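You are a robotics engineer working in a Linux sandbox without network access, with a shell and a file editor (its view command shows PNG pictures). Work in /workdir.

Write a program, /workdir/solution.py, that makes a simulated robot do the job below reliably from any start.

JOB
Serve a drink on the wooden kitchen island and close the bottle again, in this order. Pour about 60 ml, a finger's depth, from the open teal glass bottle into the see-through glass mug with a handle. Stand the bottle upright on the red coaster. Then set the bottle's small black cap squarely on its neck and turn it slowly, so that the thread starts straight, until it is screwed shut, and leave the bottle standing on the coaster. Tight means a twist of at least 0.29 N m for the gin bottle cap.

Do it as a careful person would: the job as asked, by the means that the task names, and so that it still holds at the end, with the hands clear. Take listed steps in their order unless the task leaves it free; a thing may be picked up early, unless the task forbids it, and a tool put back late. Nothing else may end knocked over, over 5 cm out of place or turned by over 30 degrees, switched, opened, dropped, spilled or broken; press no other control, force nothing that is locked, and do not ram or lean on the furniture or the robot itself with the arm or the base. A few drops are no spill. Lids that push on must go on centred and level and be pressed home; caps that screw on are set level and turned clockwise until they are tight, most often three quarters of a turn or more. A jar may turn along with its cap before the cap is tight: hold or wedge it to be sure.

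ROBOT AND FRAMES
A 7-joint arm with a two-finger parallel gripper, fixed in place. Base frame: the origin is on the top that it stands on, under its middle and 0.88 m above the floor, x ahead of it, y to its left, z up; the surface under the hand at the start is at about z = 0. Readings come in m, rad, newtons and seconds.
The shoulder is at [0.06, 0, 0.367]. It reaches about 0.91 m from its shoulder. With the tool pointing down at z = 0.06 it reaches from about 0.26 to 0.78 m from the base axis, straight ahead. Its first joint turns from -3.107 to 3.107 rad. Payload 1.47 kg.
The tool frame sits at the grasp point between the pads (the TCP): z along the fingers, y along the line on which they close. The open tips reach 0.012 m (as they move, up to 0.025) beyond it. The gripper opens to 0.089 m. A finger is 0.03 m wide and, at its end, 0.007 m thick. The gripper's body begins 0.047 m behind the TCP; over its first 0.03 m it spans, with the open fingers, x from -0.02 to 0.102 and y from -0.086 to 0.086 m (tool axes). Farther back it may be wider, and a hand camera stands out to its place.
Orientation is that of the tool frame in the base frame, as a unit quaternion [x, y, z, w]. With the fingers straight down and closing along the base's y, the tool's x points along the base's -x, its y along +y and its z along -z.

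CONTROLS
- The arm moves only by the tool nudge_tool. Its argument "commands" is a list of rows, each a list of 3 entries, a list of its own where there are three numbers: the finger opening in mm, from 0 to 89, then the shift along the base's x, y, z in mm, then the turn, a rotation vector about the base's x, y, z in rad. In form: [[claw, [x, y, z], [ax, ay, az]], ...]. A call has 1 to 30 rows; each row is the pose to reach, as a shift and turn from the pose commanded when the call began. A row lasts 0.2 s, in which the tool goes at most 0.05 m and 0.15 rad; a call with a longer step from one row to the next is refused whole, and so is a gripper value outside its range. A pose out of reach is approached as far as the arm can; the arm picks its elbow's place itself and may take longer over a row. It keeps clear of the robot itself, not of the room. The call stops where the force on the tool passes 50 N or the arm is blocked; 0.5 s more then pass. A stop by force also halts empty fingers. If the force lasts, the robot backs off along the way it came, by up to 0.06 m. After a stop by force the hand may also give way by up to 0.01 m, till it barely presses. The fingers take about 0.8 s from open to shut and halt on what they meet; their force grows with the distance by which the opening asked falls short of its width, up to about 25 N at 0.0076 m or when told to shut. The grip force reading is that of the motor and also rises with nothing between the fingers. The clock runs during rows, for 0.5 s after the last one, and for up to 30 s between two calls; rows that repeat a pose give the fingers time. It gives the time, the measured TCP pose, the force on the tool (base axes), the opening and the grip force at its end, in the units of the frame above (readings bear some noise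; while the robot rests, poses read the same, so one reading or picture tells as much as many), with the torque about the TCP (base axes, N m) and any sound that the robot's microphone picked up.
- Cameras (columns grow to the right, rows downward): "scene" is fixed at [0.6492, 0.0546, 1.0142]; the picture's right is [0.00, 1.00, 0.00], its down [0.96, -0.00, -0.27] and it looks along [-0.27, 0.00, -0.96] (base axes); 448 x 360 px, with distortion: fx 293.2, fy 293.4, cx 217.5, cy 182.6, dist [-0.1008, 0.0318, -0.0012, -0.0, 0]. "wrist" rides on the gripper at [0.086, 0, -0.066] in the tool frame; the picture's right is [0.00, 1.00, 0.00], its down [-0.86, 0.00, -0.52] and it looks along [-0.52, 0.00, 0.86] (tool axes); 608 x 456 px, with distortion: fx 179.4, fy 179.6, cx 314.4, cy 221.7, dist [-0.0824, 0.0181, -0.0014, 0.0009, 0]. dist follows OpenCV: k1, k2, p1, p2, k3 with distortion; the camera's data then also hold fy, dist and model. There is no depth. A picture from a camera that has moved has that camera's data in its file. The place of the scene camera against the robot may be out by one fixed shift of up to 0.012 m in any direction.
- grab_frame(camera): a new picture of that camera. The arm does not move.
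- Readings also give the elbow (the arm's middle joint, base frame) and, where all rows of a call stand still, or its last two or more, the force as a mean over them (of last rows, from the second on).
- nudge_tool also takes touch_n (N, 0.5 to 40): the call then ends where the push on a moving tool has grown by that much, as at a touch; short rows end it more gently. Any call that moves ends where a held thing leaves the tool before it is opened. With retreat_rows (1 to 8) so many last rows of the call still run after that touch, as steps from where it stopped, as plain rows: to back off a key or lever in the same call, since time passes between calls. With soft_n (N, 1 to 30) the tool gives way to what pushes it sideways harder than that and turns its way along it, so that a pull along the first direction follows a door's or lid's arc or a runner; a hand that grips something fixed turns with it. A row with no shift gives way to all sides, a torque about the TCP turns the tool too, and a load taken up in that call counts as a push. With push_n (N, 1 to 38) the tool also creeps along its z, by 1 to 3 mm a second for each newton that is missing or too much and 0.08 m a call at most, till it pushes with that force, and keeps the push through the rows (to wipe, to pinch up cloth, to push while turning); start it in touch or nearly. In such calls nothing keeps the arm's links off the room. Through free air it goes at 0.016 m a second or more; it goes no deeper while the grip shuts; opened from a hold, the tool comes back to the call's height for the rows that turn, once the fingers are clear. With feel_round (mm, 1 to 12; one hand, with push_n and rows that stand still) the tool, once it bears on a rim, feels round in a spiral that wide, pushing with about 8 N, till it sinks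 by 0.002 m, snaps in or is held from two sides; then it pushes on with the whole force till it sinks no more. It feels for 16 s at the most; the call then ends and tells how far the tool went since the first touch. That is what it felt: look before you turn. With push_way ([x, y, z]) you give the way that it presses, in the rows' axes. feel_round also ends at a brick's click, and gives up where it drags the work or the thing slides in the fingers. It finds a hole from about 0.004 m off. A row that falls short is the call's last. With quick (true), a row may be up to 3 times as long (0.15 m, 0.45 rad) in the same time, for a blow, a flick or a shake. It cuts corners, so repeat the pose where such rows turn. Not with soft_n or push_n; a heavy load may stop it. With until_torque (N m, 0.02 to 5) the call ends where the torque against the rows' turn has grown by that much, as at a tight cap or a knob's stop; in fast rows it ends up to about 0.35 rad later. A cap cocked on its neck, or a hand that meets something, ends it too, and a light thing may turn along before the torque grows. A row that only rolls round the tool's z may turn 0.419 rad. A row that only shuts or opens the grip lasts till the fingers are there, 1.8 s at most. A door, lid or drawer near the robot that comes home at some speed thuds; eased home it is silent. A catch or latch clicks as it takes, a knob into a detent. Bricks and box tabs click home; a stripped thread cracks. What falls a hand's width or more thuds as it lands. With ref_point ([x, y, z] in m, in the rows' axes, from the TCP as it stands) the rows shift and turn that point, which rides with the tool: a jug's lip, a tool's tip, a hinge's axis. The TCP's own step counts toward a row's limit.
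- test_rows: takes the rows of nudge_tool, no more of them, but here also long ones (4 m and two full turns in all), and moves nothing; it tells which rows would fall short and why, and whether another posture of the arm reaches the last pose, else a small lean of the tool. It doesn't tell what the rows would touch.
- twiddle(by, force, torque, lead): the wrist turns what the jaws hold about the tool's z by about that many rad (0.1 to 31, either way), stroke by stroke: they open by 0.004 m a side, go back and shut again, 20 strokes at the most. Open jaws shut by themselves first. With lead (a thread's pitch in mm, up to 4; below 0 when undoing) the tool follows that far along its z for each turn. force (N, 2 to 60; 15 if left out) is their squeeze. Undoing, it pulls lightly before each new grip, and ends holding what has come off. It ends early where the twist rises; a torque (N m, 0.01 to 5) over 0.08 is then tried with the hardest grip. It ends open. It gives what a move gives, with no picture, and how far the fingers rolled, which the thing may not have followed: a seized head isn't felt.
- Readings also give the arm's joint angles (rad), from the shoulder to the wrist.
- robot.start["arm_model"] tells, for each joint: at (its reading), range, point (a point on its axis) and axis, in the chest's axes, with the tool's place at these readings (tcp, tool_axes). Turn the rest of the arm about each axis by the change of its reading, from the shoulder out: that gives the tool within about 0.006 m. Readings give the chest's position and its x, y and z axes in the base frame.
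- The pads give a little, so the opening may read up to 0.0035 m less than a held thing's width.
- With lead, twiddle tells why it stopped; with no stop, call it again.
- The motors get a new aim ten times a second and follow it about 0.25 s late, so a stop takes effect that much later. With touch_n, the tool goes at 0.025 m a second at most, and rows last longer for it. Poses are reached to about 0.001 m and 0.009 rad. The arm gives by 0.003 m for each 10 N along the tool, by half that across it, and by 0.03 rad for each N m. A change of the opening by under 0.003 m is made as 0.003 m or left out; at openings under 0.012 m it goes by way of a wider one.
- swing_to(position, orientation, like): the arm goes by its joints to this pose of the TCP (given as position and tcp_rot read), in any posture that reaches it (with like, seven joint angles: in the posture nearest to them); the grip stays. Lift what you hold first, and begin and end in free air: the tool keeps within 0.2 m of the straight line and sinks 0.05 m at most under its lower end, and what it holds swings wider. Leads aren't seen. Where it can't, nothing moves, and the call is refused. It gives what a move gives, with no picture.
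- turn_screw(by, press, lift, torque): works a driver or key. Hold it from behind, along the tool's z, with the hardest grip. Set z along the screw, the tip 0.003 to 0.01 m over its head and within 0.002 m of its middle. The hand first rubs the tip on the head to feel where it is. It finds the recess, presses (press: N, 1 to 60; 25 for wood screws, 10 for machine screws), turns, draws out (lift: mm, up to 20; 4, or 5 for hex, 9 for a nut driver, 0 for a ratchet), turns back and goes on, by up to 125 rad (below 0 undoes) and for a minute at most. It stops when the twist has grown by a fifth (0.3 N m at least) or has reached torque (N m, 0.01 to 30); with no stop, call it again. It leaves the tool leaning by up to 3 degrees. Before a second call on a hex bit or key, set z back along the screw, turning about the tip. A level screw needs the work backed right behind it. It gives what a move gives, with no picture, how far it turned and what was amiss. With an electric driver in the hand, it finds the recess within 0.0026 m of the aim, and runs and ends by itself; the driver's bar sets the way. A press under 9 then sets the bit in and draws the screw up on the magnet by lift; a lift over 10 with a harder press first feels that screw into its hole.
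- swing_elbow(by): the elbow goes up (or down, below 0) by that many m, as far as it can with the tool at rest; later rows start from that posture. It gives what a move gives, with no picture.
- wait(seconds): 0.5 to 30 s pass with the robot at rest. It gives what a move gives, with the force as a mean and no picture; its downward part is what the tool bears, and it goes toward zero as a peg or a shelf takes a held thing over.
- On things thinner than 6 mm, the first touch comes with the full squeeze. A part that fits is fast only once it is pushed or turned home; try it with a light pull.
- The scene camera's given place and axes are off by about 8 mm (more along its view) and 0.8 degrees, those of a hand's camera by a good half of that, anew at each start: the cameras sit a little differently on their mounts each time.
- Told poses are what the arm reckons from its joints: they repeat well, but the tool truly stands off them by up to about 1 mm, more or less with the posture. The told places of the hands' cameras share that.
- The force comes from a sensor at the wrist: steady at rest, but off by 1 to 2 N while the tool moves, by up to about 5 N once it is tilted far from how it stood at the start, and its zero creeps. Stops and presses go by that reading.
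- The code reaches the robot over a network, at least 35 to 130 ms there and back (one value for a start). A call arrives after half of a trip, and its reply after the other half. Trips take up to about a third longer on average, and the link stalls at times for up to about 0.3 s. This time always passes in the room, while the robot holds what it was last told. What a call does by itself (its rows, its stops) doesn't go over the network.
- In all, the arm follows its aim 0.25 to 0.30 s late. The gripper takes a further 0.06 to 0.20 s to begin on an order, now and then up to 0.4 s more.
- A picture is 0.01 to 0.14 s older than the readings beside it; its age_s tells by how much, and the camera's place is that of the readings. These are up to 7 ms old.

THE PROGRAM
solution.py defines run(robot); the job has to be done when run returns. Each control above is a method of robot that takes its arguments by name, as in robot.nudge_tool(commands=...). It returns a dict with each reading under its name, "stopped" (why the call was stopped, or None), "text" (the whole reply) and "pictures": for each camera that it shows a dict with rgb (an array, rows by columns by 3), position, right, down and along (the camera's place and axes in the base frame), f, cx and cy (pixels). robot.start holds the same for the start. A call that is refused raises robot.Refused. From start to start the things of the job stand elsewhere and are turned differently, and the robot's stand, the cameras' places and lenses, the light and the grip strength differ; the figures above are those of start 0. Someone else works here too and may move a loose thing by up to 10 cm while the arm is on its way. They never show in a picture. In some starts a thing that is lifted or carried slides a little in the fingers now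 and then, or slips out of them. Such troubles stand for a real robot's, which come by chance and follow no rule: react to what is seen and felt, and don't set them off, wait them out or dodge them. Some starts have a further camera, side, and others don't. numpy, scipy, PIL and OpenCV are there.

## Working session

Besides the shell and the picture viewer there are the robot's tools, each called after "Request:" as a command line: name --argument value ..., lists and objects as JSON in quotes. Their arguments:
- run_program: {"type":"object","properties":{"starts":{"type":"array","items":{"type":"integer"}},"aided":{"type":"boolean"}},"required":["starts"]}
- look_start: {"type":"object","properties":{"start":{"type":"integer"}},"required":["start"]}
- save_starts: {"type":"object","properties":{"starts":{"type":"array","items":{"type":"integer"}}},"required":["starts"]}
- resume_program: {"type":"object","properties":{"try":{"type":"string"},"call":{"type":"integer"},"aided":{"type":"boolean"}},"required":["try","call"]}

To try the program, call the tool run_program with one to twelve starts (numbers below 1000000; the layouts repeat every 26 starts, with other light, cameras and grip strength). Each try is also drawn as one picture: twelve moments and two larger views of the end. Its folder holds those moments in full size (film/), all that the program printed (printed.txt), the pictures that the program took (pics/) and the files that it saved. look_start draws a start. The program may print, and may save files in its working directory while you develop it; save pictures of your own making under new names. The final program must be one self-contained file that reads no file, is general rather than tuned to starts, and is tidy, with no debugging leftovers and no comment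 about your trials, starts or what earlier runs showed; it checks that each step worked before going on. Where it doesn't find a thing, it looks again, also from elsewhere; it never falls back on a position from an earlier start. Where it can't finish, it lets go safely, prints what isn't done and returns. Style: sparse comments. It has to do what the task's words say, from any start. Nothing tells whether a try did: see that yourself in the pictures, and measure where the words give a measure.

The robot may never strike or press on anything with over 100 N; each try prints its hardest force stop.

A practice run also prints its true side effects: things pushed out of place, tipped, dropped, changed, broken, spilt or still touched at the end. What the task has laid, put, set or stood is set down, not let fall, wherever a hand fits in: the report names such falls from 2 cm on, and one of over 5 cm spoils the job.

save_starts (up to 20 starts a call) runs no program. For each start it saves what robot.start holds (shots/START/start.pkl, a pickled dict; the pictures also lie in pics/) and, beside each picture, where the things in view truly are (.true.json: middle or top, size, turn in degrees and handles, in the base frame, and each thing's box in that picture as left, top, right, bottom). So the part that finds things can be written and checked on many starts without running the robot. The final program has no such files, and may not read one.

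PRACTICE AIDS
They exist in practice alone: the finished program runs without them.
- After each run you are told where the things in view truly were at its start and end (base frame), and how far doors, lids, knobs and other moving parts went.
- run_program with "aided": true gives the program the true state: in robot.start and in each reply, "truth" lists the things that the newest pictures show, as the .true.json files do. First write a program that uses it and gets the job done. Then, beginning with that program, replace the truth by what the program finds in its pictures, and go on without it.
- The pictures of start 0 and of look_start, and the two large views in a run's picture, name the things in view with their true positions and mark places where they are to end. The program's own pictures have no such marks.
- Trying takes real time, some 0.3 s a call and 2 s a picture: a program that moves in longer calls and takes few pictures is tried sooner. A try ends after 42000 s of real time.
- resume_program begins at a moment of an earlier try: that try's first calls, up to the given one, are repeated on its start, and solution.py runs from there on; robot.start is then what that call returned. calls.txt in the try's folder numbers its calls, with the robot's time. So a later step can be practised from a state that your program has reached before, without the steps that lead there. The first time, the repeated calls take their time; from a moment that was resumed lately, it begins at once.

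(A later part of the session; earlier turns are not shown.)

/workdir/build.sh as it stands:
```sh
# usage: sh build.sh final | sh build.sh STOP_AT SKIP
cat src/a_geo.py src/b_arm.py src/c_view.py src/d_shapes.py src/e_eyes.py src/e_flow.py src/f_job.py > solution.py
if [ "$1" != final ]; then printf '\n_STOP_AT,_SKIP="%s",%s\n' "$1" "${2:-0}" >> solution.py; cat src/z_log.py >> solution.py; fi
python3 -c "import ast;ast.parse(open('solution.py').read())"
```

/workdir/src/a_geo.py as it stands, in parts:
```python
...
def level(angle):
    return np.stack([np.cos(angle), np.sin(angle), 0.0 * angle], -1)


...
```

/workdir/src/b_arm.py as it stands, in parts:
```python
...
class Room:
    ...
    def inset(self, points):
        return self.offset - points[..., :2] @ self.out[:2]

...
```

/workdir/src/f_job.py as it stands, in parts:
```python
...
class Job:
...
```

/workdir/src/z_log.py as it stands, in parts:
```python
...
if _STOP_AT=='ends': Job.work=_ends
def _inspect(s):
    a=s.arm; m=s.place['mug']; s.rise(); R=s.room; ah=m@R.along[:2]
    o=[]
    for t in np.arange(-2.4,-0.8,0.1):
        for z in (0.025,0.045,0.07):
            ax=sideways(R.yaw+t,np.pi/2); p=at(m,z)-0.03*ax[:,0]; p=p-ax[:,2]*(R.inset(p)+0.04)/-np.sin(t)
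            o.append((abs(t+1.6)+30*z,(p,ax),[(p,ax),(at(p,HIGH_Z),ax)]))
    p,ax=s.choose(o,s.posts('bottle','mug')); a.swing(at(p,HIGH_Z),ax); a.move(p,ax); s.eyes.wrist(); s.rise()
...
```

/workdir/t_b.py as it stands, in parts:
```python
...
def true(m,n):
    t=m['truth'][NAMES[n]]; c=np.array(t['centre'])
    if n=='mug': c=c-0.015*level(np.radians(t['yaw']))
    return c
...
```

Request:
run_program --starts '[212,213,214,215,216,217,218,219,220,221,222,223]'

```text
start 212: the program ran to its end; ended at 162 s after 118 calls; force stops 0; side effects: none; picture: runs/035_start212/film.png
truly, at the start (base frame, m): gin bottle middle [0.643, -0.053, 0.122], turned -87.0 degrees; glass mug middle [0.273, 0.06, 0.05], turned 94.0 degrees; coaster middle [0.662, 0.082, 0.003], turned 124.0 degrees; blender lid middle [0.35, -0.45, 0.3], turned 180.0 degrees; strawberry middle [0.452, -0.141, 0.015], turned -105.0 degrees; strawberry middle [0.425, -0.161, 0.016], turned 22.0 degrees; cream jug middle [0.59, -0.173, 0.045], turned 90.0 degrees; strawberry middle [0.373, -0.139, 0.015], turned -3.0 degrees; strawberry middle [0.417, -0.195, 0.017], turned -13.0 degrees; strawberry middle [0.461, -0.194, 0.016], turned -20.0 degrees; milk jug middle [0.26, -0.162, 0.065], turned 90.0 degrees; punnet middle [0.42, -0.17, 0.015], turned 0.0 degrees; strawberry middle [0.378, -0.189, 0.017], turned 1.0 degrees; blender jug middle [0.325, -0.45, 0.203], turned -180.0 degrees; mixer head middle [0.69, -0.441, 0.247], turned to -0.0 degrees (shut 0.0, open 52.0); blender speed dial middle [0.35, -0.362, 0.048], turned to 0.0 degrees (shut 0.0, open 120.0)
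truly, at the end (base frame, m): gin bottle middle [0.661, 0.087, 0.128], turned -146.0 degrees; glass mug middle [0.273, 0.06, 0.05], turned 94.0 degrees; coaster middle [0.663, 0.082, 0.003], turned 122.0 degrees; gin bottle cap middle [0.661, 0.087, 0.241], turned -19.0 degrees; cream jug middle [0.59, -0.173, 0.045], turned 90.0 degrees; teaspoon middle [0.69, -0.18, 0.004], turned 85.0 degrees; strawberry middle [0.452, -0.141, 0.015], turned -105.0 degrees; strawberry middle [0.425, -0.161, 0.016], turned 22.0 degrees; strawberry middle [0.461, -0.194, 0.016], turned -20.0 degrees; fork middle [0.745, -0.2, 0.002], turned 92.0 degrees; punnet middle [0.42, -0.17, 0.015], turned 0.0 degrees; strawberry middle [0.373, -0.139, 0.015], turned -3.0 degrees
truly, parts that move: mixer head turns from 0 (shut) to 52 (open) degrees: -0 at the start, -0 to -0 on the way, -0 at the end; blender speed dial turns from 0 (shut) to 120 (open) degrees: 0 at the start, 0 to 0 on the way, 0 at the end; mixer whisk turns from 0 (shut) to 360 (open) degrees: -0 at the start, -0 to -0 on the way, -0 at the end

start 213: the program ran to its end; ended at 179 s after 120 calls; force stops 0; side effects: none; picture: runs/035_start213/film.png
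truly, at the start (base frame, m): gin bottle middle [0.653, -0.012, 0.122], turned -142.0 degrees; glass mug middle [0.265, -0.012, 0.05], turned -103.0 degrees; coaster middle [0.508, 0.041, 0.003], turned -101.0 degrees; milk jug middle [0.26, -0.162, 0.065], turned 90.0 degrees; strawberry middle [0.373, -0.139, 0.015], turned -3.0 degrees; strawberry middle [0.452, -0.141, 0.015], turned -105.0 degrees; strawberry middle [0.425, -0.161, 0.016], turned 22.0 degrees; strawberry middle [0.378, -0.189, 0.017], turned 1.0 degrees; punnet middle [0.42, -0.17, 0.015], turned 0.0 degrees; strawberry middle [0.417, -0.195, 0.017], turned -13.0 degrees; strawberry middle [0.461, -0.194, 0.016], turned -20.0 degrees
truly, at the end (base frame, m): gin bottle middle [0.51, 0.049, 0.127], turned 141.0 degrees; glass mug middle [0.265, -0.012, 0.05], turned -103.0 degrees; coaster middle [0.509, 0.041, 0.003], turned -104.0 degrees; gin bottle cap middle [0.51, 0.049, 0.24], turned 30.0 degrees; strawberry middle [0.452, -0.141, 0.015], turned -105.0 degrees; strawberry middle [0.373, -0.139, 0.015], turned -3.0 degrees; strawberry middle [0.425, -0.161, 0.016], turned 22.0 degrees; cream jug middle [0.59, -0.173, 0.045], turned 90.0 degrees; punnet middle [0.42, -0.17, 0.015], turned 0.0 degrees; strawberry middle [0.461, -0.194, 0.016], turned -20.0 degrees; strawberry middle [0.417, -0.195, 0.017], turned -13.0 degrees; milk jug middle [0.26, -0.162, 0.065], turned 90.0 degrees; strawberry middle [0.378, -0.189, 0.017], turned 1.0 degrees; teaspoon middle [0.69, -0.18, 0.004], turned 85.0 degrees
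truly, parts that move: mixer whisk turns from 0 (shut) to 360 (open) degrees: -0 at the start, -0 to -0 on the way, -0 at the end

start 214: the program ran to its end; ended at 163 s after 117 calls; force stops 0; side effects: none; picture: runs/035_start214/film.png
truly, at the start (base frame, m): gin bottle middle [0.64, 0.114, 0.122], turned -98.0 degrees; glass mug middle [0.203, 0.097, 0.05], turned -160.0 degrees; coaster middle [0.466, 0.059, 0.003], turned 114.0 degrees; blender lid middle [0.3, -0.45, 0.3], turned 180.0 degrees; cream jug middle [0.54, -0.173, 0.045], turned 90.0 degrees; blender jug middle [0.275, -0.45, 0.203], turned -180.0 degrees; strawberry middle [0.402, -0.141, 0.015], turned -105.0 degrees; strawberry middle [0.375, -0.161, 0.016], turned 22.0 degrees; strawberry middle [0.411, -0.194, 0.016], turned -20.0 degrees; strawberry middle [0.367, -0.195, 0.017], turned -13.0 degrees; strawberry middle [0.323, -0.139, 0.015], turned -3.0 degrees; milk jug middle [0.21, -0.162, 0.065], turned 90.0 degrees; strawberry middle [0.328, -0.189, 0.017], turned 1.0 degrees; punnet middle [0.37, -0.17, 0.015], turned 0.0 degrees; mixer head middle [0.64, -0.441, 0.247], turned to -0.0 degrees (shut 0.0, open 52.0); blender rotor middle [0.3, -0.45, 0.127], turned to -0.0 degrees (shut 0.0, open 360.0)
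truly, at the end (base frame, m): gin bottle middle [0.467, 0.06, 0.127], turned 175.0 degrees; glass mug middle [0.203, 0.097, 0.05], turned -159.0 degrees; coaster middle [0.466, 0.059, 0.003], turned 112.0 degrees; gin bottle cap middle [0.467, 0.06, 0.24], turned 32.0 degrees; strawberry middle [0.402, -0.141, 0.015], turned -105.0 degrees; strawberry middle [0.323, -0.139, 0.015], turned -3.0 degrees; strawberry middle [0.375, -0.161, 0.016], turned 22.0 degrees; cream jug middle [0.54, -0.173, 0.045], turned 90.0 degrees; punnet middle [0.37, -0.17, 0.015], turned 0.0 degrees; strawberry middle [0.411, -0.194, 0.016], turned -20.0 degrees; strawberry middle [0.367, -0.195, 0.017], turned -13.0 degrees; strawberry middle [0.328, -0.189, 0.017], turned 1.0 degrees; milk jug middle [0.21, -0.162, 0.065], turned 90.0 degrees; teaspoon middle [0.64, -0.18, 0.004], turned 85.0 degrees
truly, parts that move: mixer head turns from 0 (shut) to 52 (open) degrees: -0 at the start, -0 to -0 on the way, -0 at the end; blender rotor turns from 0 (shut) to 360 (open) degrees: -0 at the start, -0 to -0 on the way, -0 at the end; mixer whisk turns from 0 (shut) to 360 (open) degrees: -0 at the start, -0 to -0 on the way, -0 at the end

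start 215: the program ran to its end; ended at 163 s after 118 calls; force stops 0; side effects: none; picture: runs/035_start215/film.png
truly, at the start (base frame, m): gin bottle middle [0.659, -0.005, 0.122], turned -150.0 degrees; glass mug middle [0.297, 0.047, 0.05], turned -179.0 degrees; coaster middle [0.486, -0.035, 0.003], turned 84.0 degrees
truly, at the end (base frame, m): gin bottle middle [0.489, -0.035, 0.127], turned 137.0 degrees; glass mug middle [0.297, 0.047, 0.05], turned -179.0 degrees; coaster middle [0.487, -0.035, 0.003], turned 82.0 degrees; gin bottle cap middle [0.489, -0.035, 0.24], turned 27.0 degrees; strawberry middle [0.452, -0.141, 0.015], turned -105.0 degrees; strawberry middle [0.425, -0.161, 0.016], turned 22.0 degrees; strawberry middle [0.373, -0.139, 0.015], turned -3.0 degrees; punnet middle [0.42, -0.17, 0.015], turned 0.0 degrees; strawberry middle [0.417, -0.195, 0.017], turned -13.0 degrees; milk jug middle [0.26, -0.162, 0.065], turned 90.0 degrees; strawberry middle [0.461, -0.194, 0.016], turned -20.0 degrees; strawberry middle [0.378, -0.189, 0.017], turned 1.0 degrees; cream jug middle [0.59, -0.173, 0.045], turned 90.0 degrees; teaspoon middle [0.69, -0.18, 0.004], turned 85.0 degrees; blender lid middle [0.35, -0.45, 0.3], turned 180.0 degrees; blender speed dial middle [0.35, -0.362, 0.048], turned to 0.0 degrees (shut 0.0, open 120.0)
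truly, parts that move: mixer whisk turns from 0 (shut) to 360 (open) degrees: -0 at the start, -0 to -0 on the way, -0 at the end; blender speed dial turns from 0 (shut) to 120 (open) degrees: 0 at the start, 0 to 0 on the way, 0 at the end

start 216: the program ran to its end; ended at 351 s after 226 calls; force stops 0; side effects: none; picture: runs/035_start216/film.png
truly, at the start (base frame, m): gin bottle middle [0.662, 0.048, 0.122], turned 94.0 degrees; glass mug middle [0.302, -0.004, 0.05], turned -63.0 degrees; coaster middle [0.516, 0.077, 0.003], turned 177.0 degrees; milk jug middle [0.26, -0.162, 0.065], turned 90.0 degrees; strawberry middle [0.373, -0.139, 0.015], turned -3.0 degrees; strawberry middle [0.452, -0.141, 0.015], turned -105.0 degrees; blender lid middle [0.35, -0.45, 0.3], turned 180.0 degrees; strawberry middle [0.425, -0.161, 0.016], turned 22.0 degrees; strawberry middle [0.417, -0.195, 0.017], turned -13.0 degrees; strawberry middle [0.378, -0.189, 0.017], turned 1.0 degrees; punnet middle [0.42, -0.17, 0.015], turned 0.0 degrees; strawberry middle [0.461, -0.194, 0.016], turned -20.0 degrees
truly, at the end (base frame, m): gin bottle middle [0.522, 0.068, 0.127], turned 31.0 degrees; glass mug middle [0.302, -0.004, 0.05], turned -63.0 degrees; coaster middle [0.517, 0.077, 0.003], turned 175.0 degrees; gin bottle cap middle [0.522, 0.068, 0.24], turned 121.0 degrees; strawberry middle [0.452, -0.141, 0.015], turned -105.0 degrees; strawberry middle [0.373, -0.139, 0.015], turned -3.0 degrees; strawberry middle [0.425, -0.161, 0.016], turned 22.0 degrees; cream jug middle [0.59, -0.173, 0.045], turned 90.0 degrees; punnet middle [0.42, -0.17, 0.015], turned 0.0 degrees; strawberry middle [0.461, -0.194, 0.016], turned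 -20.0 degrees; strawberry middle [0.417, -0.195, 0.017], turned -13.0 degrees; strawberry middle [0.378, -0.189, 0.017], turned 1.0 degrees; milk jug middle [0.26, -0.162, 0.065], turned 90.0 degrees; teaspoon middle [0.69, -0.18, 0.004], turned 85.0 degrees
truly, parts that move: mixer whisk turns from 0 (shut) to 360 (open) degrees: -0 at the start, -0 to -0 on the way, -0 at the end
Trouble: the bottle slid in the fingers
Trouble: stopped in row 10: the held thing left the tool; the commanded pose is now the measured one
Trouble: stopped in row 20: the held thing left the tool; the commanded pose is now the measured one

start 217: the program ran to its end; ended at 231 s after 172 calls; force stops 0; side effects: none; picture: runs/035_start217/film.png
truly, at the start (base frame, m): gin bottle middle [0.65, -0.031, 0.122], turned -179.0 degrees; glass mug middle [0.335, 0.051, 0.05], turned -147.0 degrees; coaster middle [0.512, 0.108, 0.003], turned -13.0 degrees
truly, at the end (base frame, m): gin bottle middle [0.511, 0.099, 0.128], turned 112.0 degrees; glass mug middle [0.335, 0.051, 0.05], turned -146.0 degrees; coaster middle [0.513, 0.108, 0.003], turned -16.0 degrees; gin bottle cap middle [0.511, 0.099, 0.241], turned 28.0 degrees; strawberry middle [0.452, -0.141, 0.015], turned -105.0 degrees; strawberry middle [0.373, -0.139, 0.015], turned -3.0 degrees; strawberry middle [0.425, -0.161, 0.016], turned 22.0 degrees; cream jug middle [0.59, -0.173, 0.045], turned 90.0 degrees; punnet middle [0.42, -0.17, 0.015], turned 0.0 degrees; strawberry middle [0.461, -0.194, 0.016], turned -20.0 degrees; strawberry middle [0.417, -0.195, 0.017], turned -13.0 degrees; milk jug middle [0.26, -0.162, 0.065], turned 90.0 degrees; strawberry middle [0.378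, -0.189, 0.017], turned 1.0 degrees
truly, parts that move: mixer whisk turns from 0 (shut) to 360 (open) degrees: -0 at the start, -0 to -0 on the way, -0 at the end
Trouble: the bottle slid in the fingers
Trouble: the bottle slid in the fingers

start 218: the program ran to its end; ended at 166 s after 119 calls; force stops 0; side effects: none; picture: runs/035_start218/film.png
truly, at the start (base frame, m): gin bottle middle [0.623, 0.081, 0.122], turned -81.0 degrees; glass mug middle [0.25, 0.036, 0.05], turned 52.0 degrees; coaster middle [0.5, -0.02, 0.003], turned 0.0 degrees
truly, at the end (base frame, m): gin bottle middle [0.502, -0.023, 0.128], turned 178.0 degrees; glass mug middle [0.25, 0.036, 0.05], turned 52.0 degrees; coaster middle [0.501, -0.02, 0.003], turned -3.0 degrees; gin bottle cap middle [0.502, -0.023, 0.241], turned 4.0 degrees; strawberry middle [0.452, -0.141, 0.015], turned -105.0 degrees; strawberry middle [0.425, -0.161, 0.016], turned 22.0 degrees; strawberry middle [0.373, -0.139, 0.015], turned -3.0 degrees; punnet middle [0.42, -0.17, 0.015], turned 0.0 degrees; cream jug middle [0.59, -0.173, 0.045], turned 90.0 degrees; strawberry middle [0.461, -0.194, 0.016], turned -20.0 degrees; strawberry middle [0.417, -0.195, 0.017], turned -13.0 degrees; strawberry middle [0.378, -0.189, 0.017], turned 1.0 degrees; milk jug middle [0.26, -0.162, 0.065], turned 90.0 degrees; teaspoon middle [0.69, -0.18, 0.004], turned 85.0 degrees; blender lid middle [0.35, -0.45, 0.3], turned 180.0 degrees; blender speed dial middle [0.35, -0.362, 0.048], turned to 0.0 degrees (shut 0.0, open 120.0)
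truly, parts that move: blender speed dial turns from 0 (shut) to 120 (open) degrees: 0 at the start, 0 to 0 on the way, 0 at the end; mixer whisk turns from 0 (shut) to 360 (open) degrees: -0 at the start, -0 to -0 on the way, -0 at the end

start 219: the program ran to its end; ended at 174 s after 114 calls; force stops 0; side effects: none; picture: runs/035_start219/film.png
truly, at the start (base frame, m): gin bottle middle [0.772, 0.105, 0.122], turned -92.0 degrees; glass mug middle [0.301, 0.104, 0.05], turned 3.0 degrees; coaster middle [0.524, 0.011, 0.003], turned 88.0 degrees
truly, at the end (base frame, m): gin bottle middle [0.526, 0.01, 0.128], turned -175.0 degrees; glass mug middle [0.301, 0.104, 0.05], turned 3.0 degrees; coaster middle [0.525, 0.011, 0.003], turned 86.0 degrees; gin bottle cap middle [0.526, 0.01, 0.241], turned 25.0 degrees; strawberry middle [0.452, -0.141, 0.015], turned -105.0 degrees; strawberry middle [0.425, -0.161, 0.016], turned 22.0 degrees; cream jug middle [0.59, -0.173, 0.045], turned 90.0 degrees; strawberry middle [0.373, -0.139, 0.015], turned -3.0 degrees; punnet middle [0.42, -0.17, 0.015], turned 0.0 degrees; strawberry middle [0.461, -0.194, 0.016], turned -20.0 degrees; strawberry middle [0.417, -0.195, 0.017], turned -13.0 degrees; strawberry middle [0.378, -0.189, 0.017], turned 1.0 degrees; milk jug middle [0.26, -0.162, 0.065], turned 90.0 degrees; teaspoon middle [0.69, -0.18, 0.004], turned 85.0 degrees
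truly, parts that move: mixer whisk turns from 0 (shut) to 360 (open) degrees: -0 at the start, -0 to -0 on the way, -0 at the end

start 220: the program ran to its end; ended at 173 s after 120 calls; force stops 0; side effects: none; picture: runs/035_start220/film.png
truly, at the start (base frame, m): gin bottle middle [0.506, 0.106, 0.122], turned -26.0 degrees; glass mug middle [0.357, 0.08, 0.05], turned 145.0 degrees; coaster middle [0.504, -0.05, 0.003], turned 92.0 degrees
truly, at the end (base frame, m): gin bottle middle [0.508, -0.046, 0.127], turned -98.0 degrees; glass mug middle [0.357, 0.08, 0.05], turned 145.0 degrees; coaster middle [0.504, -0.05, 0.003], turned 90.0 degrees; gin bottle cap middle [0.508, -0.046, 0.24], turned 26.0 degrees; strawberry middle [0.452, -0.141, 0.015], turned -105.0 degrees; strawberry middle [0.425, -0.161, 0.016], turned 22.0 degrees; strawberry middle [0.373, -0.139, 0.015], turned -3.0 degrees; cream jug middle [0.59, -0.173, 0.045], turned 90.0 degrees; punnet middle [0.42, -0.17, 0.015], turned 0.0 degrees; strawberry middle [0.461, -0.194, 0.016], turned -20.0 degrees; strawberry middle [0.417, -0.195, 0.017], turned -13.0 degrees; strawberry middle [0.378, -0.189, 0.017], turned 1.0 degrees; milk jug middle [0.26, -0.162, 0.065], turned 90.0 degrees; teaspoon middle [0.69, -0.18, 0.004], turned 85.0 degrees; blender lid middle [0.35, -0.45, 0.3], turned 180.0 degrees; blender speed dial middle [0.35, -0.362, 0.048], turned to 0.0 degrees (shut 0.0, open 120.0)
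truly, parts that move: blender speed dial turns from 0 (shut) to 120 (open) degrees: 0 at the start, 0 to 0 on the way, 0 at the end; mixer whisk turns from 0 (shut) to 360 (open) degrees: -0 at the start, -0 to -0 on the way, -0 at the end; mixer head turns from 0 (shut) to 52 (open) degrees: -0 at the start, -0 to -0 on the way, -0 at the end

start 221: the program ran to its end; ended at 200 s after 149 calls; force stops 0; side effects: none; picture: runs/035_start221/film.png
truly, at the start (base frame, m): gin bottle middle [0.649, -0.017, 0.122], turned -136.0 degrees; glass mug middle [0.305, 0.098, 0.05], turned 158.0 degrees; coaster middle [0.51, -0.014, 0.003], turned -178.0 degrees; blender lid middle [0.35, -0.45, 0.3], turned 180.0 degrees; cream jug middle [0.59, -0.173, 0.045], turned 90.0 degrees; strawberry middle [0.452, -0.141, 0.015], turned -105.0 degrees; strawberry middle [0.425, -0.161, 0.016], turned 22.0 degrees; strawberry middle [0.461, -0.194, 0.016], turned -20.0 degrees; strawberry middle [0.417, -0.195, 0.017], turned -13.0 degrees; blender jug middle [0.325, -0.45, 0.203], turned -180.0 degrees; punnet middle [0.42, -0.17, 0.015], turned 0.0 degrees; strawberry middle [0.373, -0.139, 0.015], turned -3.0 degrees; strawberry middle [0.378, -0.189, 0.017], turned 1.0 degrees; milk jug middle [0.26, -0.162, 0.065], turned 90.0 degrees; mixer head middle [0.69, -0.441, 0.247], turned to -0.0 degrees (shut 0.0, open 52.0); blender rotor middle [0.35, -0.45, 0.127], turned to -0.0 degrees (shut 0.0, open 360.0)
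truly, at the end (base frame, m): gin bottle middle [0.504, -0.004, 0.127], turned 140.0 degrees; glass mug middle [0.305, 0.098, 0.05], turned 158.0 degrees; coaster middle [0.511, -0.014, 0.003], turned 180.0 degrees; gin bottle cap middle [0.504, -0.004, 0.24], turned 50.0 degrees; strawberry middle [0.452, -0.141, 0.015], turned -105.0 degrees; strawberry middle [0.425, -0.161, 0.016], turned 22.0 degrees; strawberry middle [0.373, -0.139, 0.015], turned -3.0 degrees; punnet middle [0.42, -0.17, 0.015], turned 0.0 degrees; cream jug middle [0.59, -0.173, 0.045], turned 90.0 degrees; strawberry middle [0.461, -0.194, 0.016], turned -20.0 degrees; strawberry middle [0.417, -0.195, 0.017], turned -13.0 degrees; strawberry middle [0.378, -0.189, 0.017], turned 1.0 degrees; milk jug middle [0.26, -0.162, 0.065], turned 90.0 degrees; teaspoon middle [0.69, -0.18, 0.004], turned 85.0 degrees
truly, parts that move: mixer head turns from 0 (shut) to 52 (open) degrees: -0 at the start, -0 to -0 on the way, -0 at the end; blender rotor turns from 0 (shut) to 360 (open) degrees: -0 at the start, -0 to -0 on the way, -0 at the end; mixer whisk turns from 0 (shut) to 360 (open) degrees: -0 at the start, -0 to -0 on the way, -0 at the end; blender speed dial turns from 0 (shut) to 120 (open) degrees: 0 at the start, 0 to 0 on the way, 0 at the end
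Trouble: the bottle slid in the fingers

start 222: the program ran to its end; ended at 188 s after 129 calls; force stops 0; side effects: none; picture: runs/035_start222/film.png
truly, at the start (base frame, m): gin bottle middle [0.603, 0.084, 0.122], turned 32.0 degrees; glass mug middle [0.388, 0.07, 0.05], turned -28.0 degrees; coaster middle [0.487, -0.049, 0.003], turned -88.0 degrees; milk jug middle [0.26, -0.162, 0.065], turned 90.0 degrees; strawberry middle [0.373, -0.139, 0.015], turned -3.0 degrees; strawberry middle [0.452, -0.141, 0.015], turned -105.0 degrees; strawberry middle [0.425, -0.161, 0.016], turned 22.0 degrees
truly, at the end (base frame, m): gin bottle middle [0.486, -0.051, 0.127], turned -65.0 degrees; glass mug middle [0.388, 0.07, 0.05], turned -28.0 degrees; coaster middle [0.488, -0.049, 0.003], turned -91.0 degrees; gin bottle cap middle [0.486, -0.051, 0.24], turned 0.0 degrees; strawberry middle [0.452, -0.141, 0.015], turned -105.0 degrees; strawberry middle [0.425, -0.161, 0.016], turned 22.0 degrees; strawberry middle [0.373, -0.139, 0.015], turned -3.0 degrees; punnet middle [0.42, -0.17, 0.015], turned 0.0 degrees; strawberry middle [0.417, -0.195, 0.017], turned -13.0 degrees; strawberry middle [0.461, -0.194, 0.016], turned -20.0 degrees; milk jug middle [0.26, -0.162, 0.065], turned 90.0 degrees; strawberry middle [0.378, -0.189, 0.017], turned 1.0 degrees; cream jug middle [0.59, -0.173, 0.045], turned 90.0 degrees; blender lid middle [0.35, -0.45, 0.3], turned 180.0 degrees; teaspoon middle [0.69, -0.18, 0.004], turned 85.0 degrees; blender speed dial middle [0.35, -0.362, 0.048], turned to 0.0 degrees (shut 0.0, open 120.0)
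truly, parts that move: blender speed dial turns from 0 (shut) to 120 (open) degrees: 0 at the start, 0 to 0 on the way, 0 at the end; mixer whisk turns from 0 (shut) to 360 (open) degrees: -0 at the start, -0 to -0 on the way, -0 at the end; mixer head turns from 0 (shut) to 52 (open) degrees: -0 at the start, -0 to -0 on the way, -0 at the end

start 223: the program ran to its end; ended at 168 s after 115 calls; force stops 0; side effects: none; picture: runs/035_start223/film.png
truly, at the start (base frame, m): gin bottle middle [0.492, -0.399, 0.122], turned 76.0 degrees; glass mug middle [0.206, -0.062, 0.05], turned -65.0 degrees; coaster middle [0.29, -0.205, 0.003], turned -49.0 degrees
truly, at the end (base frame, m): gin bottle middle [0.292, -0.205, 0.127], turned -38.0 degrees; glass mug middle [0.206, -0.062, 0.05], turned -65.0 degrees; coaster middle [0.29, -0.205, 0.003], turned -51.0 degrees; gin bottle cap middle [0.292, -0.205, 0.24], turned -25.0 degrees; milk jug middle [0.034, -0.263, 0.065], turned 45.0 degrees; strawberry middle [0.13, -0.327, 0.015], turned -48.0 degrees; strawberry middle [0.185, -0.384, 0.015], turned -150.0 degrees; strawberry middle [0.152, -0.379, 0.016], turned -23.0 degrees; punnet middle [0.142, -0.382, 0.015], turned -45.0 degrees; strawberry middle [0.098, -0.366, 0.017], turned -44.0 degrees; strawberry middle [0.122, -0.398, 0.017], turned -58.0 degrees; strawberry middle [0.154, -0.428, 0.016], turned -65.0 degrees; cream jug middle [0.26, -0.504, 0.045], turned 45.0 degrees
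truly, parts that move: mixer whisk turns from 0 (shut) to 360 (open) degrees: -0 at the start, -0 to -0 on the way, -0 at the end
```

```bash
cd /workdir; cmp solution.py old/final_b.py && echo same; ls runs/035_start216 runs/035_start216/film; cat runs/035_start216/printed.txt; for s in 212 213 214 215 216 217 218 219 220 221 222 223; do tail -1 runs/035_start$s/calls.txt | cut -c1-150; done
```

```text
same
runs/035_start216:
calls.txt
film
film.png
pics
printed.txt
solution.py

runs/035_start216/film:
00_0s.png
01_9s.png
02_35s.png
03_60s.png
04_76s.png
05_93s.png
06_119s.png
07_144s.png
08_171s.png
09_232s.png
10_289s.png
11_351s.png
Trouble: the bottle slid in the fingers
Trouble: stopped in row 10: the held thing left the tool; the commanded pose is now the measured one
Trouble: stopped in row 20: the held thing left the tool; the commanded pose is now the measured one
118 161.6 s grab_frame
120 178.5 s grab_frame
117 162.8 s grab_frame
118 162.7 s grab_frame
226 351.3 s grab_frame
172 230.9 s grab_frame
119 165.7 s grab_frame
114 173.4 s grab_frame
120 173.2 s grab_frame
149 199.9 s grab_frame
129 187.8 s grab_frame
115 167.9 s grab_frame
```

View /workdir/runs/035_start216/film.png

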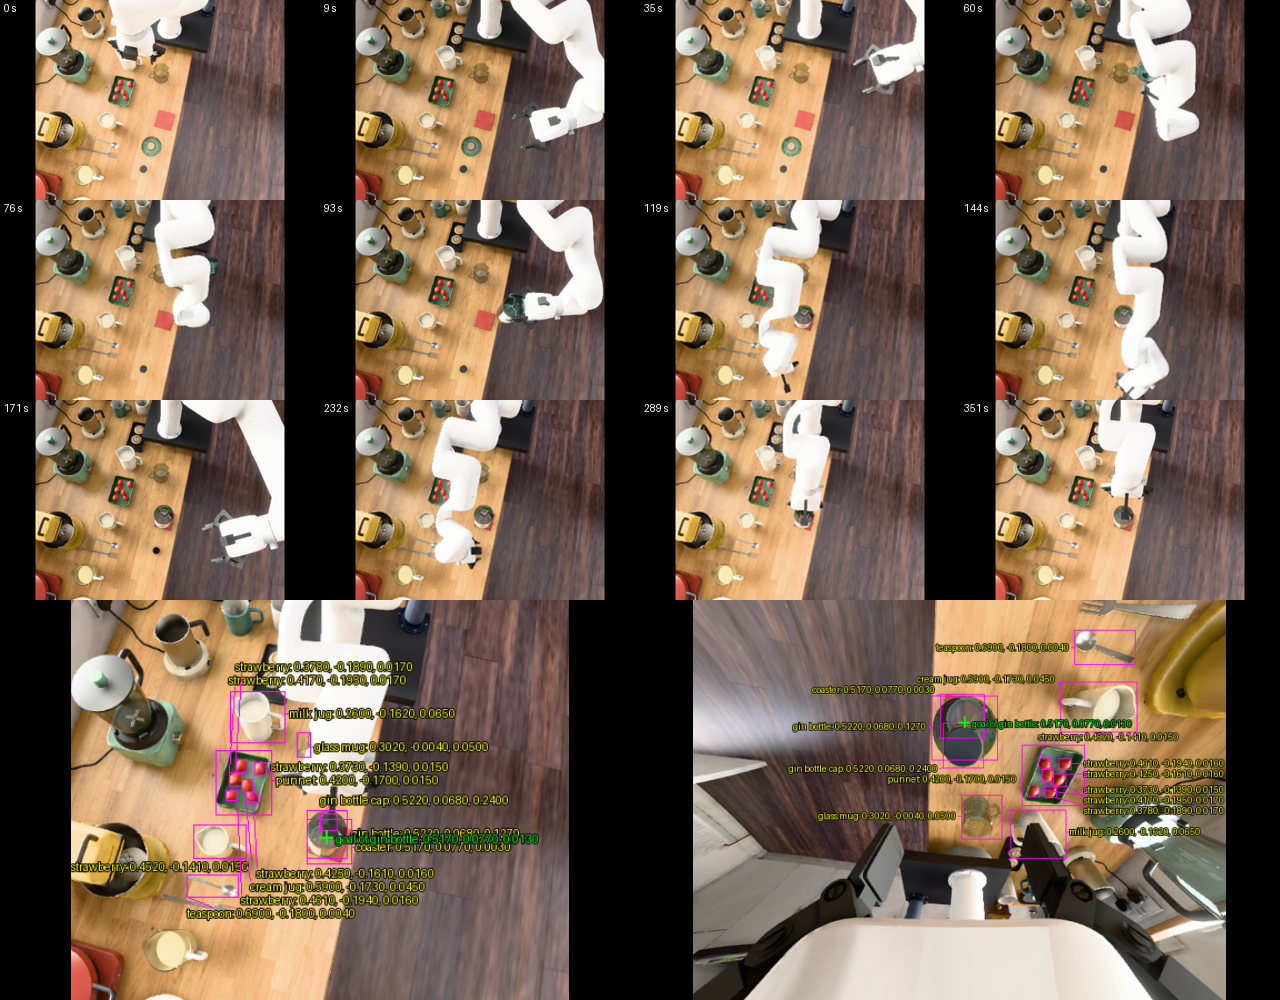

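```bash
cd /workdir; python3 - <<'E'
p='src/z_log.py'; s=open(p).read()
if '_moved' not in s:
    s=s.replace("def _inspect(s):","""_survey=Job.survey; _refind=Job.refind
def _moved(s):
    _survey(s)
    if hasattr(s,'skip'): return
    rng=np.random.default_rng(int(s.arm.robot.start['pictures']['scene']['rgb'].sum())); true=dict(s.place); s.skip={}
    for n in rng.permutation(['bottle','mug','coaster','cap'])[:3]:
        for k in range(300):
            to=true[n]+rng.uniform(0.05,0.1)*level(rng.uniform(0,6.3))[:2]; ah=to@s.room.along[:2]
            if 0.04<s.room.inset(to)<0.21 and 0.2<ah<0.78 and all(np.linalg.norm(to-s.place[m])>0.11 for m in true if m!=n):
                s.place[str(n)]=to; s.skip[str(n)]=int(n in('bottle','mug') and rng.random()<0.5); print('MOVED',n,np.round(true[n]-to,3),'skip',s.skip[n]); break
def _refind2(s,name,*a,**k):
    if getattr(s,'skip',{}).get(name): s.skip[name]-=1; return 0.0
    return _refind(s,name,*a,**k)
if _STOP_AT=='moved': Job.survey=_moved; Job.refind=_refind2
def _inspect(s):""")
    open(p,'w').write(s)
E
sh build.sh moved 0
```

```text
(no output)
```

Request:
run_program --starts '[98,99,100,101,102,103,104,105]' --aided true

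```text
start 98: the program ran to its end; ended at 255 s after 190 calls; force stops 0; side effects: none; picture: runs/036_start98/film.png
truly, at the start (base frame, m): gin bottle middle [0.584, -0.629, 0.122], turned 135.0 degrees; glass mug middle [0.157, -0.181, 0.05], turned 13.0 degrees; coaster middle [0.371, -0.264, 0.003], turned 77.0 degrees; blender lid middle [-0.07, -0.566, 0.3], turned 135.0 degrees; blender jug middle [-0.088, -0.548, 0.203], turned 135.0 degrees; milk jug middle [0.069, -0.299, 0.065], turned 45.0 degrees; mixer head middle [0.177, -0.799, 0.247], turned to -0.0 degrees (shut 0.0, open 52.0)
truly, at the end (base frame, m): gin bottle middle [0.375, -0.26, 0.127], turned 30.0 degrees; glass mug middle [0.157, -0.181, 0.05], turned 13.0 degrees; coaster middle [0.372, -0.264, 0.003], turned 75.0 degrees; gin bottle cap middle [0.375, -0.26, 0.24], turned -14.0 degrees; strawberry middle [0.165, -0.362, 0.015], turned -48.0 degrees; strawberry middle [0.22, -0.419, 0.015], turned -150.0 degrees; milk jug middle [0.069, -0.299, 0.065], turned 45.0 degrees; strawberry middle [0.187, -0.414, 0.016], turned -23.0 degrees; punnet middle [0.177, -0.417, 0.015], turned -45.0 degrees; strawberry middle [0.134, -0.401, 0.017], turned -44.0 degrees; strawberry middle [0.157, -0.433, 0.017], turned -58.0 degrees; strawberry middle [0.189, -0.463, 0.016], turned -65.0 degrees; cream jug middle [0.295, -0.539, 0.045], turned 45.0 degrees
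truly, parts that move: mixer head turns from 0 (shut) to 52 (open) degrees: -0 at the start, -0 to -0 on the way, -0 at the end; mixer whisk turns from 0 (shut) to 360 (open) degrees: -0 at the start, -0 to -0 on the way, -0 at the end; waffle iron switch turns from -7 (shut) to 7 (open) degrees: -7 at the start, -7 to -7 on the way, -7 at the end; waffle iron lid turns from 0 (shut) to 95 (open) degrees: -0 at the start, -0 to -0 on the way, -0 at the end

start 99: the program ran to its end; ended at 262 s after 184 calls; force stops 0; side effects: none; picture: runs/036_start99/film.png
truly, at the start (base frame, m): gin bottle middle [0.765, 0.114, 0.122], turned 91.0 degrees; glass mug middle [0.236, -0.018, 0.05], turned -110.0 degrees; coaster middle [0.54, -0.038, 0.003], turned -68.0 degrees
truly, at the end (base frame, m): gin bottle middle [0.545, -0.039, 0.128], turned -5.0 degrees; glass mug middle [0.236, -0.018, 0.05], turned -110.0 degrees; coaster middle [0.541, -0.038, 0.003], turned -69.0 degrees; gin bottle cap middle [0.545, -0.039, 0.241], turned 53.0 degrees; strawberry middle [0.452, -0.141, 0.015], turned -105.0 degrees; cream jug middle [0.59, -0.173, 0.045], turned 90.0 degrees; strawberry middle [0.425, -0.161, 0.016], turned 22.0 degrees; strawberry middle [0.373, -0.139, 0.015], turned -3.0 degrees; strawberry middle [0.461, -0.194, 0.016], turned -20.0 degrees; punnet middle [0.42, -0.17, 0.015], turned 0.0 degrees; strawberry middle [0.417, -0.195, 0.017], turned -13.0 degrees; strawberry middle [0.378, -0.189, 0.017], turned 1.0 degrees; milk jug middle [0.26, -0.162, 0.065], turned 90.0 degrees; teaspoon middle [0.69, -0.18, 0.004], turned 85.0 degrees; fork middle [0.745, -0.2, 0.002], turned 92.0 degrees; blender lid middle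 [0.35, -0.45, 0.3], turned 180.0 degrees
truly, parts that move: mixer whisk turns from 0 (shut) to 360 (open) degrees: -0 at the start, -0 to -0 on the way, -0 at the end; mixer head turns from 0 (shut) to 52 (open) degrees: -0 at the start, -0 to -0 on the way, -0 at the end; blender speed dial turns from 0 (shut) to 120 (open) degrees: 0 at the start, 0 to 0 on the way, 0 at the end

start 100: the program ran to its end; ended at 188 s after 132 calls; force stops 0; side effects: none; picture: runs/036_start100/film.png
truly, at the start (base frame, m): gin bottle middle [0.657, -0.036, 0.122], turned 24.0 degrees; glass mug middle [0.303, -0.019, 0.05], turned 103.0 degrees; coaster middle [0.489, 0.067, 0.003], turned -168.0 degrees; milk jug middle [0.26, -0.162, 0.065], turned 90.0 degrees; blender lid middle [0.35, -0.45, 0.3], turned 180.0 degrees; strawberry middle [0.373, -0.139, 0.015], turned -3.0 degrees
truly, at the end (base frame, m): gin bottle middle [0.491, 0.067, 0.127], turned -41.0 degrees; glass mug middle [0.303, -0.019, 0.05], turned 103.0 degrees; coaster middle [0.49, 0.067, 0.003], turned -170.0 degrees; gin bottle cap middle [0.491, 0.067, 0.24], turned 33.0 degrees; strawberry middle [0.452, -0.141, 0.015], turned -105.0 degrees; strawberry middle [0.373, -0.139, 0.015], turned -3.0 degrees; strawberry middle [0.425, -0.161, 0.016], turned 22.0 degrees; punnet middle [0.42, -0.17, 0.015], turned 0.0 degrees; milk jug middle [0.26, -0.162, 0.065], turned 90.0 degrees; strawberry middle [0.417, -0.195, 0.017], turned -13.0 degrees; cream jug middle [0.59, -0.173, 0.045], turned 90.0 degrees; strawberry middle [0.461, -0.194, 0.016], turned -20.0 degrees; strawberry middle [0.378, -0.189, 0.017], turned 1.0 degrees
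truly, parts that move: mixer whisk turns from 0 (shut) to 360 (open) degrees: -0 at the start, -0 to -0 on the way, -0 at the end

start 101: the program ran to its end; ended at 187 s after 130 calls; force stops 0; side effects: none; picture: runs/036_start101/film.png
truly, at the start (base frame, m): gin bottle middle [0.487, 0.417, 0.122], turned 128.0 degrees; glass mug middle [0.22, 0.189, 0.05], turned -124.0 degrees; coaster middle [0.27, 0.356, 0.003], turned -140.0 degrees
truly, at the end (base frame, m): gin bottle middle [0.267, 0.358, 0.128], turned 32.0 degrees; glass mug middle [0.22, 0.189, 0.05], turned -124.0 degrees; coaster middle [0.271, 0.357, 0.003], turned -143.0 degrees; gin bottle cap middle [0.267, 0.358, 0.241], turned 53.0 degrees; strawberry middle [0.384, 0.184, 0.015], turned -60.0 degrees; strawberry middle [0.327, 0.13, 0.015], turned 42.0 degrees; strawberry middle [0.379, 0.152, 0.016], turned 67.0 degrees; punnet middle [0.382, 0.141, 0.015], turned 45.0 degrees; milk jug middle [0.263, 0.034, 0.065], turned 135.0 degrees; cream jug middle [0.504, 0.26, 0.045], turned 135.0 degrees; strawberry middle [0.398, 0.122, 0.017], turned 32.0 degrees; strawberry middle [0.428, 0.153, 0.016], turned 25.0 degrees; strawberry middle [0.366, 0.098, 0.017], turned 46.0 degrees
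truly, parts that move: mixer whisk turns from 0 (shut) to 360 (open) degrees: -0 at the start, -0 to -0 on the way, -0 at the end; mixer head turns from 0 (shut) to 52 (open) degrees: -0 at the start, -0 to -0 on the way, -0 at the end

start 102: the program ran to its end; ended at 203 s after 140 calls; force stops 0; side effects: none; picture: runs/036_start102/film.png
truly, at the start (base frame, m): gin bottle middle [0.66, 0.094, 0.122], turned -39.0 degrees; glass mug middle [0.366, 0.013, 0.05], turned 106.0 degrees; coaster middle [0.492, 0.02, 0.003], turned 84.0 degrees
truly, at the end (base frame, m): gin bottle middle [0.494, 0.022, 0.127], turned -146.0 degrees; glass mug middle [0.366, 0.013, 0.05], turned 106.0 degrees; coaster middle [0.493, 0.02, 0.003], turned 82.0 degrees; gin bottle cap middle [0.494, 0.022, 0.24], turned 18.0 degrees; strawberry middle [0.452, -0.141, 0.015], turned -105.0 degrees; strawberry middle [0.373, -0.139, 0.015], turned -3.0 degrees; strawberry middle [0.425, -0.161, 0.016], turned 22.0 degrees; punnet middle [0.42, -0.17, 0.015], turned 0.0 degrees; milk jug middle [0.26, -0.162, 0.065], turned 90.0 degrees; strawberry middle [0.417, -0.195, 0.017], turned -13.0 degrees; cream jug middle [0.59, -0.173, 0.045], turned 90.0 degrees; strawberry middle [0.461, -0.194, 0.016], turned -20.0 degrees; strawberry middle [0.378, -0.189, 0.017], turned 1.0 degrees; teaspoon middle [0.69, -0.18, 0.004], turned 85.0 degrees
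truly, parts that move: blender speed dial turns from 0 (shut) to 120 (open) degrees: 0 at the start, 0 to 0 on the way, 0 at the end; mixer head turns from 0 (shut) to 52 (open) degrees: -0 at the start, -0 to -0 on the way, -0 at the end; mixer whisk turns from 0 (shut) to 360 (open) degrees: -0 at the start, -0 to -0 on the way, -0 at the end

start 103: the program ran to its end; ended at 210 s after 149 calls; force stops 0; side effects: none; picture: runs/036_start103/film.png
truly, at the start (base frame, m): gin bottle middle [0.627, 0.076, 0.122], turned 141.0 degrees; glass mug middle [0.343, 0.081, 0.05], turned -61.0 degrees; coaster middle [0.505, 0.01, 0.003], turned 0.0 degrees
truly, at the end (base frame, m): gin bottle middle [0.51, 0.009, 0.127], turned 54.0 degrees; glass mug middle [0.343, 0.081, 0.05], turned -61.0 degrees; coaster middle [0.506, 0.01, 0.003], turned -2.0 degrees; gin bottle cap middle [0.51, 0.009, 0.24], turned 25.0 degrees; strawberry middle [0.452, -0.141, 0.015], turned -105.0 degrees; strawberry middle [0.425, -0.161, 0.016], turned 22.0 degrees; strawberry middle [0.373, -0.139, 0.015], turned -3.0 degrees; cream jug middle [0.59, -0.173, 0.045], turned 90.0 degrees; punnet middle [0.42, -0.17, 0.015], turned 0.0 degrees; strawberry middle [0.461, -0.194, 0.016], turned -20.0 degrees; strawberry middle [0.417, -0.195, 0.017], turned -13.0 degrees; strawberry middle [0.378, -0.189, 0.017], turned 1.0 degrees; milk jug middle [0.26, -0.162, 0.065], turned 90.0 degrees; teaspoon middle [0.69, -0.18, 0.004], turned 85.0 degrees
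truly, parts that move: blender speed dial turns from 0 (shut) to 120 (open) degrees: 0 at the start, 0 to 0 on the way, 0 at the end; mixer head turns from 0 (shut) to 52 (open) degrees: -0 at the start, -0 to -0 on the way, -0 at the end; mixer whisk turns from 0 (shut) to 360 (open) degrees: -0 at the start, -0 to -0 on the way, -0 at the end

start 104: the program ran to its end; ended at 206 s after 173 calls; force stops 0; side effects: gin bottle tipped; spilled 10 ml or g; teaspoon was pushed out of place; something was spilt; picture: runs/036_start104/film.png
truly, at the start (base frame, m): gin bottle middle [0.638, 0.043, 0.122], turned -86.0 degrees; glass mug middle [0.376, 0.108, 0.05], turned 84.0 degrees; coaster middle [0.507, -0.016, 0.003], turned -93.0 degrees; blender lid middle [0.35, -0.45, 0.3], turned 180.0 degrees; milk jug middle [0.26, -0.162, 0.065], turned 90.0 degrees; strawberry middle [0.373, -0.139, 0.015], turned -3.0 degrees; blender jug middle [0.325, -0.45, 0.203], turned -180.0 degrees; strawberry middle [0.425, -0.161, 0.016], turned 22.0 degrees; strawberry middle [0.378, -0.189, 0.017], turned 1.0 degrees; strawberry middle [0.417, -0.195, 0.017], turned -13.0 degrees; strawberry middle [0.452, -0.141, 0.015], turned -105.0 degrees; punnet middle [0.42, -0.17, 0.015], turned 0.0 degrees; strawberry middle [0.461, -0.194, 0.016], turned -20.0 degrees; cream jug middle [0.59, -0.173, 0.045], turned 90.0 degrees; blender speed dial middle [0.35, -0.362, 0.048], turned to 0.0 degrees (shut 0.0, open 120.0); blender rotor middle [0.35, -0.45, 0.127], turned to -0.0 degrees (shut 0.0, open 360.0)
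truly, at the end (base frame, m): gin bottle middle [0.715, -0.151, 0.043], turned -136.0 degrees; glass mug middle [0.376, 0.108, 0.05], turned 84.0 degrees; coaster middle [0.507, -0.016, 0.003], turned -93.0 degrees; gin bottle cap middle [0.77, 0.03, 0.012], turned 0.0 degrees; cream jug middle [0.59, -0.177, 0.045], turned 89.0 degrees
truly, parts that move: blender speed dial turns from 0 (shut) to 120 (open) degrees: 0 at the start, 0 to 0 on the way, 0 at the end; blender rotor turns from 0 (shut) to 360 (open) degrees: -0 at the start, -0 to -0 on the way, -0 at the end; mixer whisk turns from 0 (shut) to 360 (open) degrees: -0 at the start, -0 to -0 on the way, -0 at the end

start 105: the program ran to its end; ended at 179 s after 129 calls; force stops 0; side effects: none; picture: runs/036_start105/film.png
truly, at the start (base frame, m): gin bottle middle [0.646, -0.046, 0.122], turned 177.0 degrees; glass mug middle [0.314, 0.067, 0.05], turned -57.0 degrees; coaster middle [0.514, 0.102, 0.003], turned -146.0 degrees; strawberry middle [0.452, -0.141, 0.015], turned -105.0 degrees; cream jug middle [0.59, -0.173, 0.045], turned 90.0 degrees; strawberry middle [0.425, -0.161, 0.016], turned 22.0 degrees; strawberry middle [0.373, -0.139, 0.015], turned -3.0 degrees; punnet middle [0.42, -0.17, 0.015], turned 0.0 degrees; strawberry middle [0.461, -0.194, 0.016], turned -20.0 degrees; strawberry middle [0.417, -0.195, 0.017], turned -13.0 degrees; milk jug middle [0.26, -0.162, 0.065], turned 90.0 degrees; strawberry middle [0.378, -0.189, 0.017], turned 1.0 degrees
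truly, at the end (base frame, m): gin bottle middle [0.512, 0.105, 0.128], turned 113.0 degrees; glass mug middle [0.314, 0.067, 0.05], turned -57.0 degrees; coaster middle [0.515, 0.103, 0.003], turned -149.0 degrees; gin bottle cap middle [0.512, 0.105, 0.241], turned 29.0 degrees; strawberry middle [0.452, -0.141, 0.015], turned -105.0 degrees; strawberry middle [0.373, -0.139, 0.015], turned -3.0 degrees; strawberry middle [0.425, -0.161, 0.016], turned 22.0 degrees; cream jug middle [0.59, -0.173, 0.045], turned 90.0 degrees; punnet middle [0.42, -0.17, 0.015], turned 0.0 degrees; strawberry middle [0.461, -0.194, 0.016], turned -20.0 degrees; strawberry middle [0.417, -0.195, 0.017], turned -13.0 degrees; milk jug middle [0.26, -0.162, 0.065], turned 90.0 degrees; strawberry middle [0.378, -0.189, 0.017], turned 1.0 degrees
truly, parts that move: mixer whisk turns from 0 (shut) to 360 (open) degrees: -0 at the start, -0 to -0 on the way, -0 at the end
```

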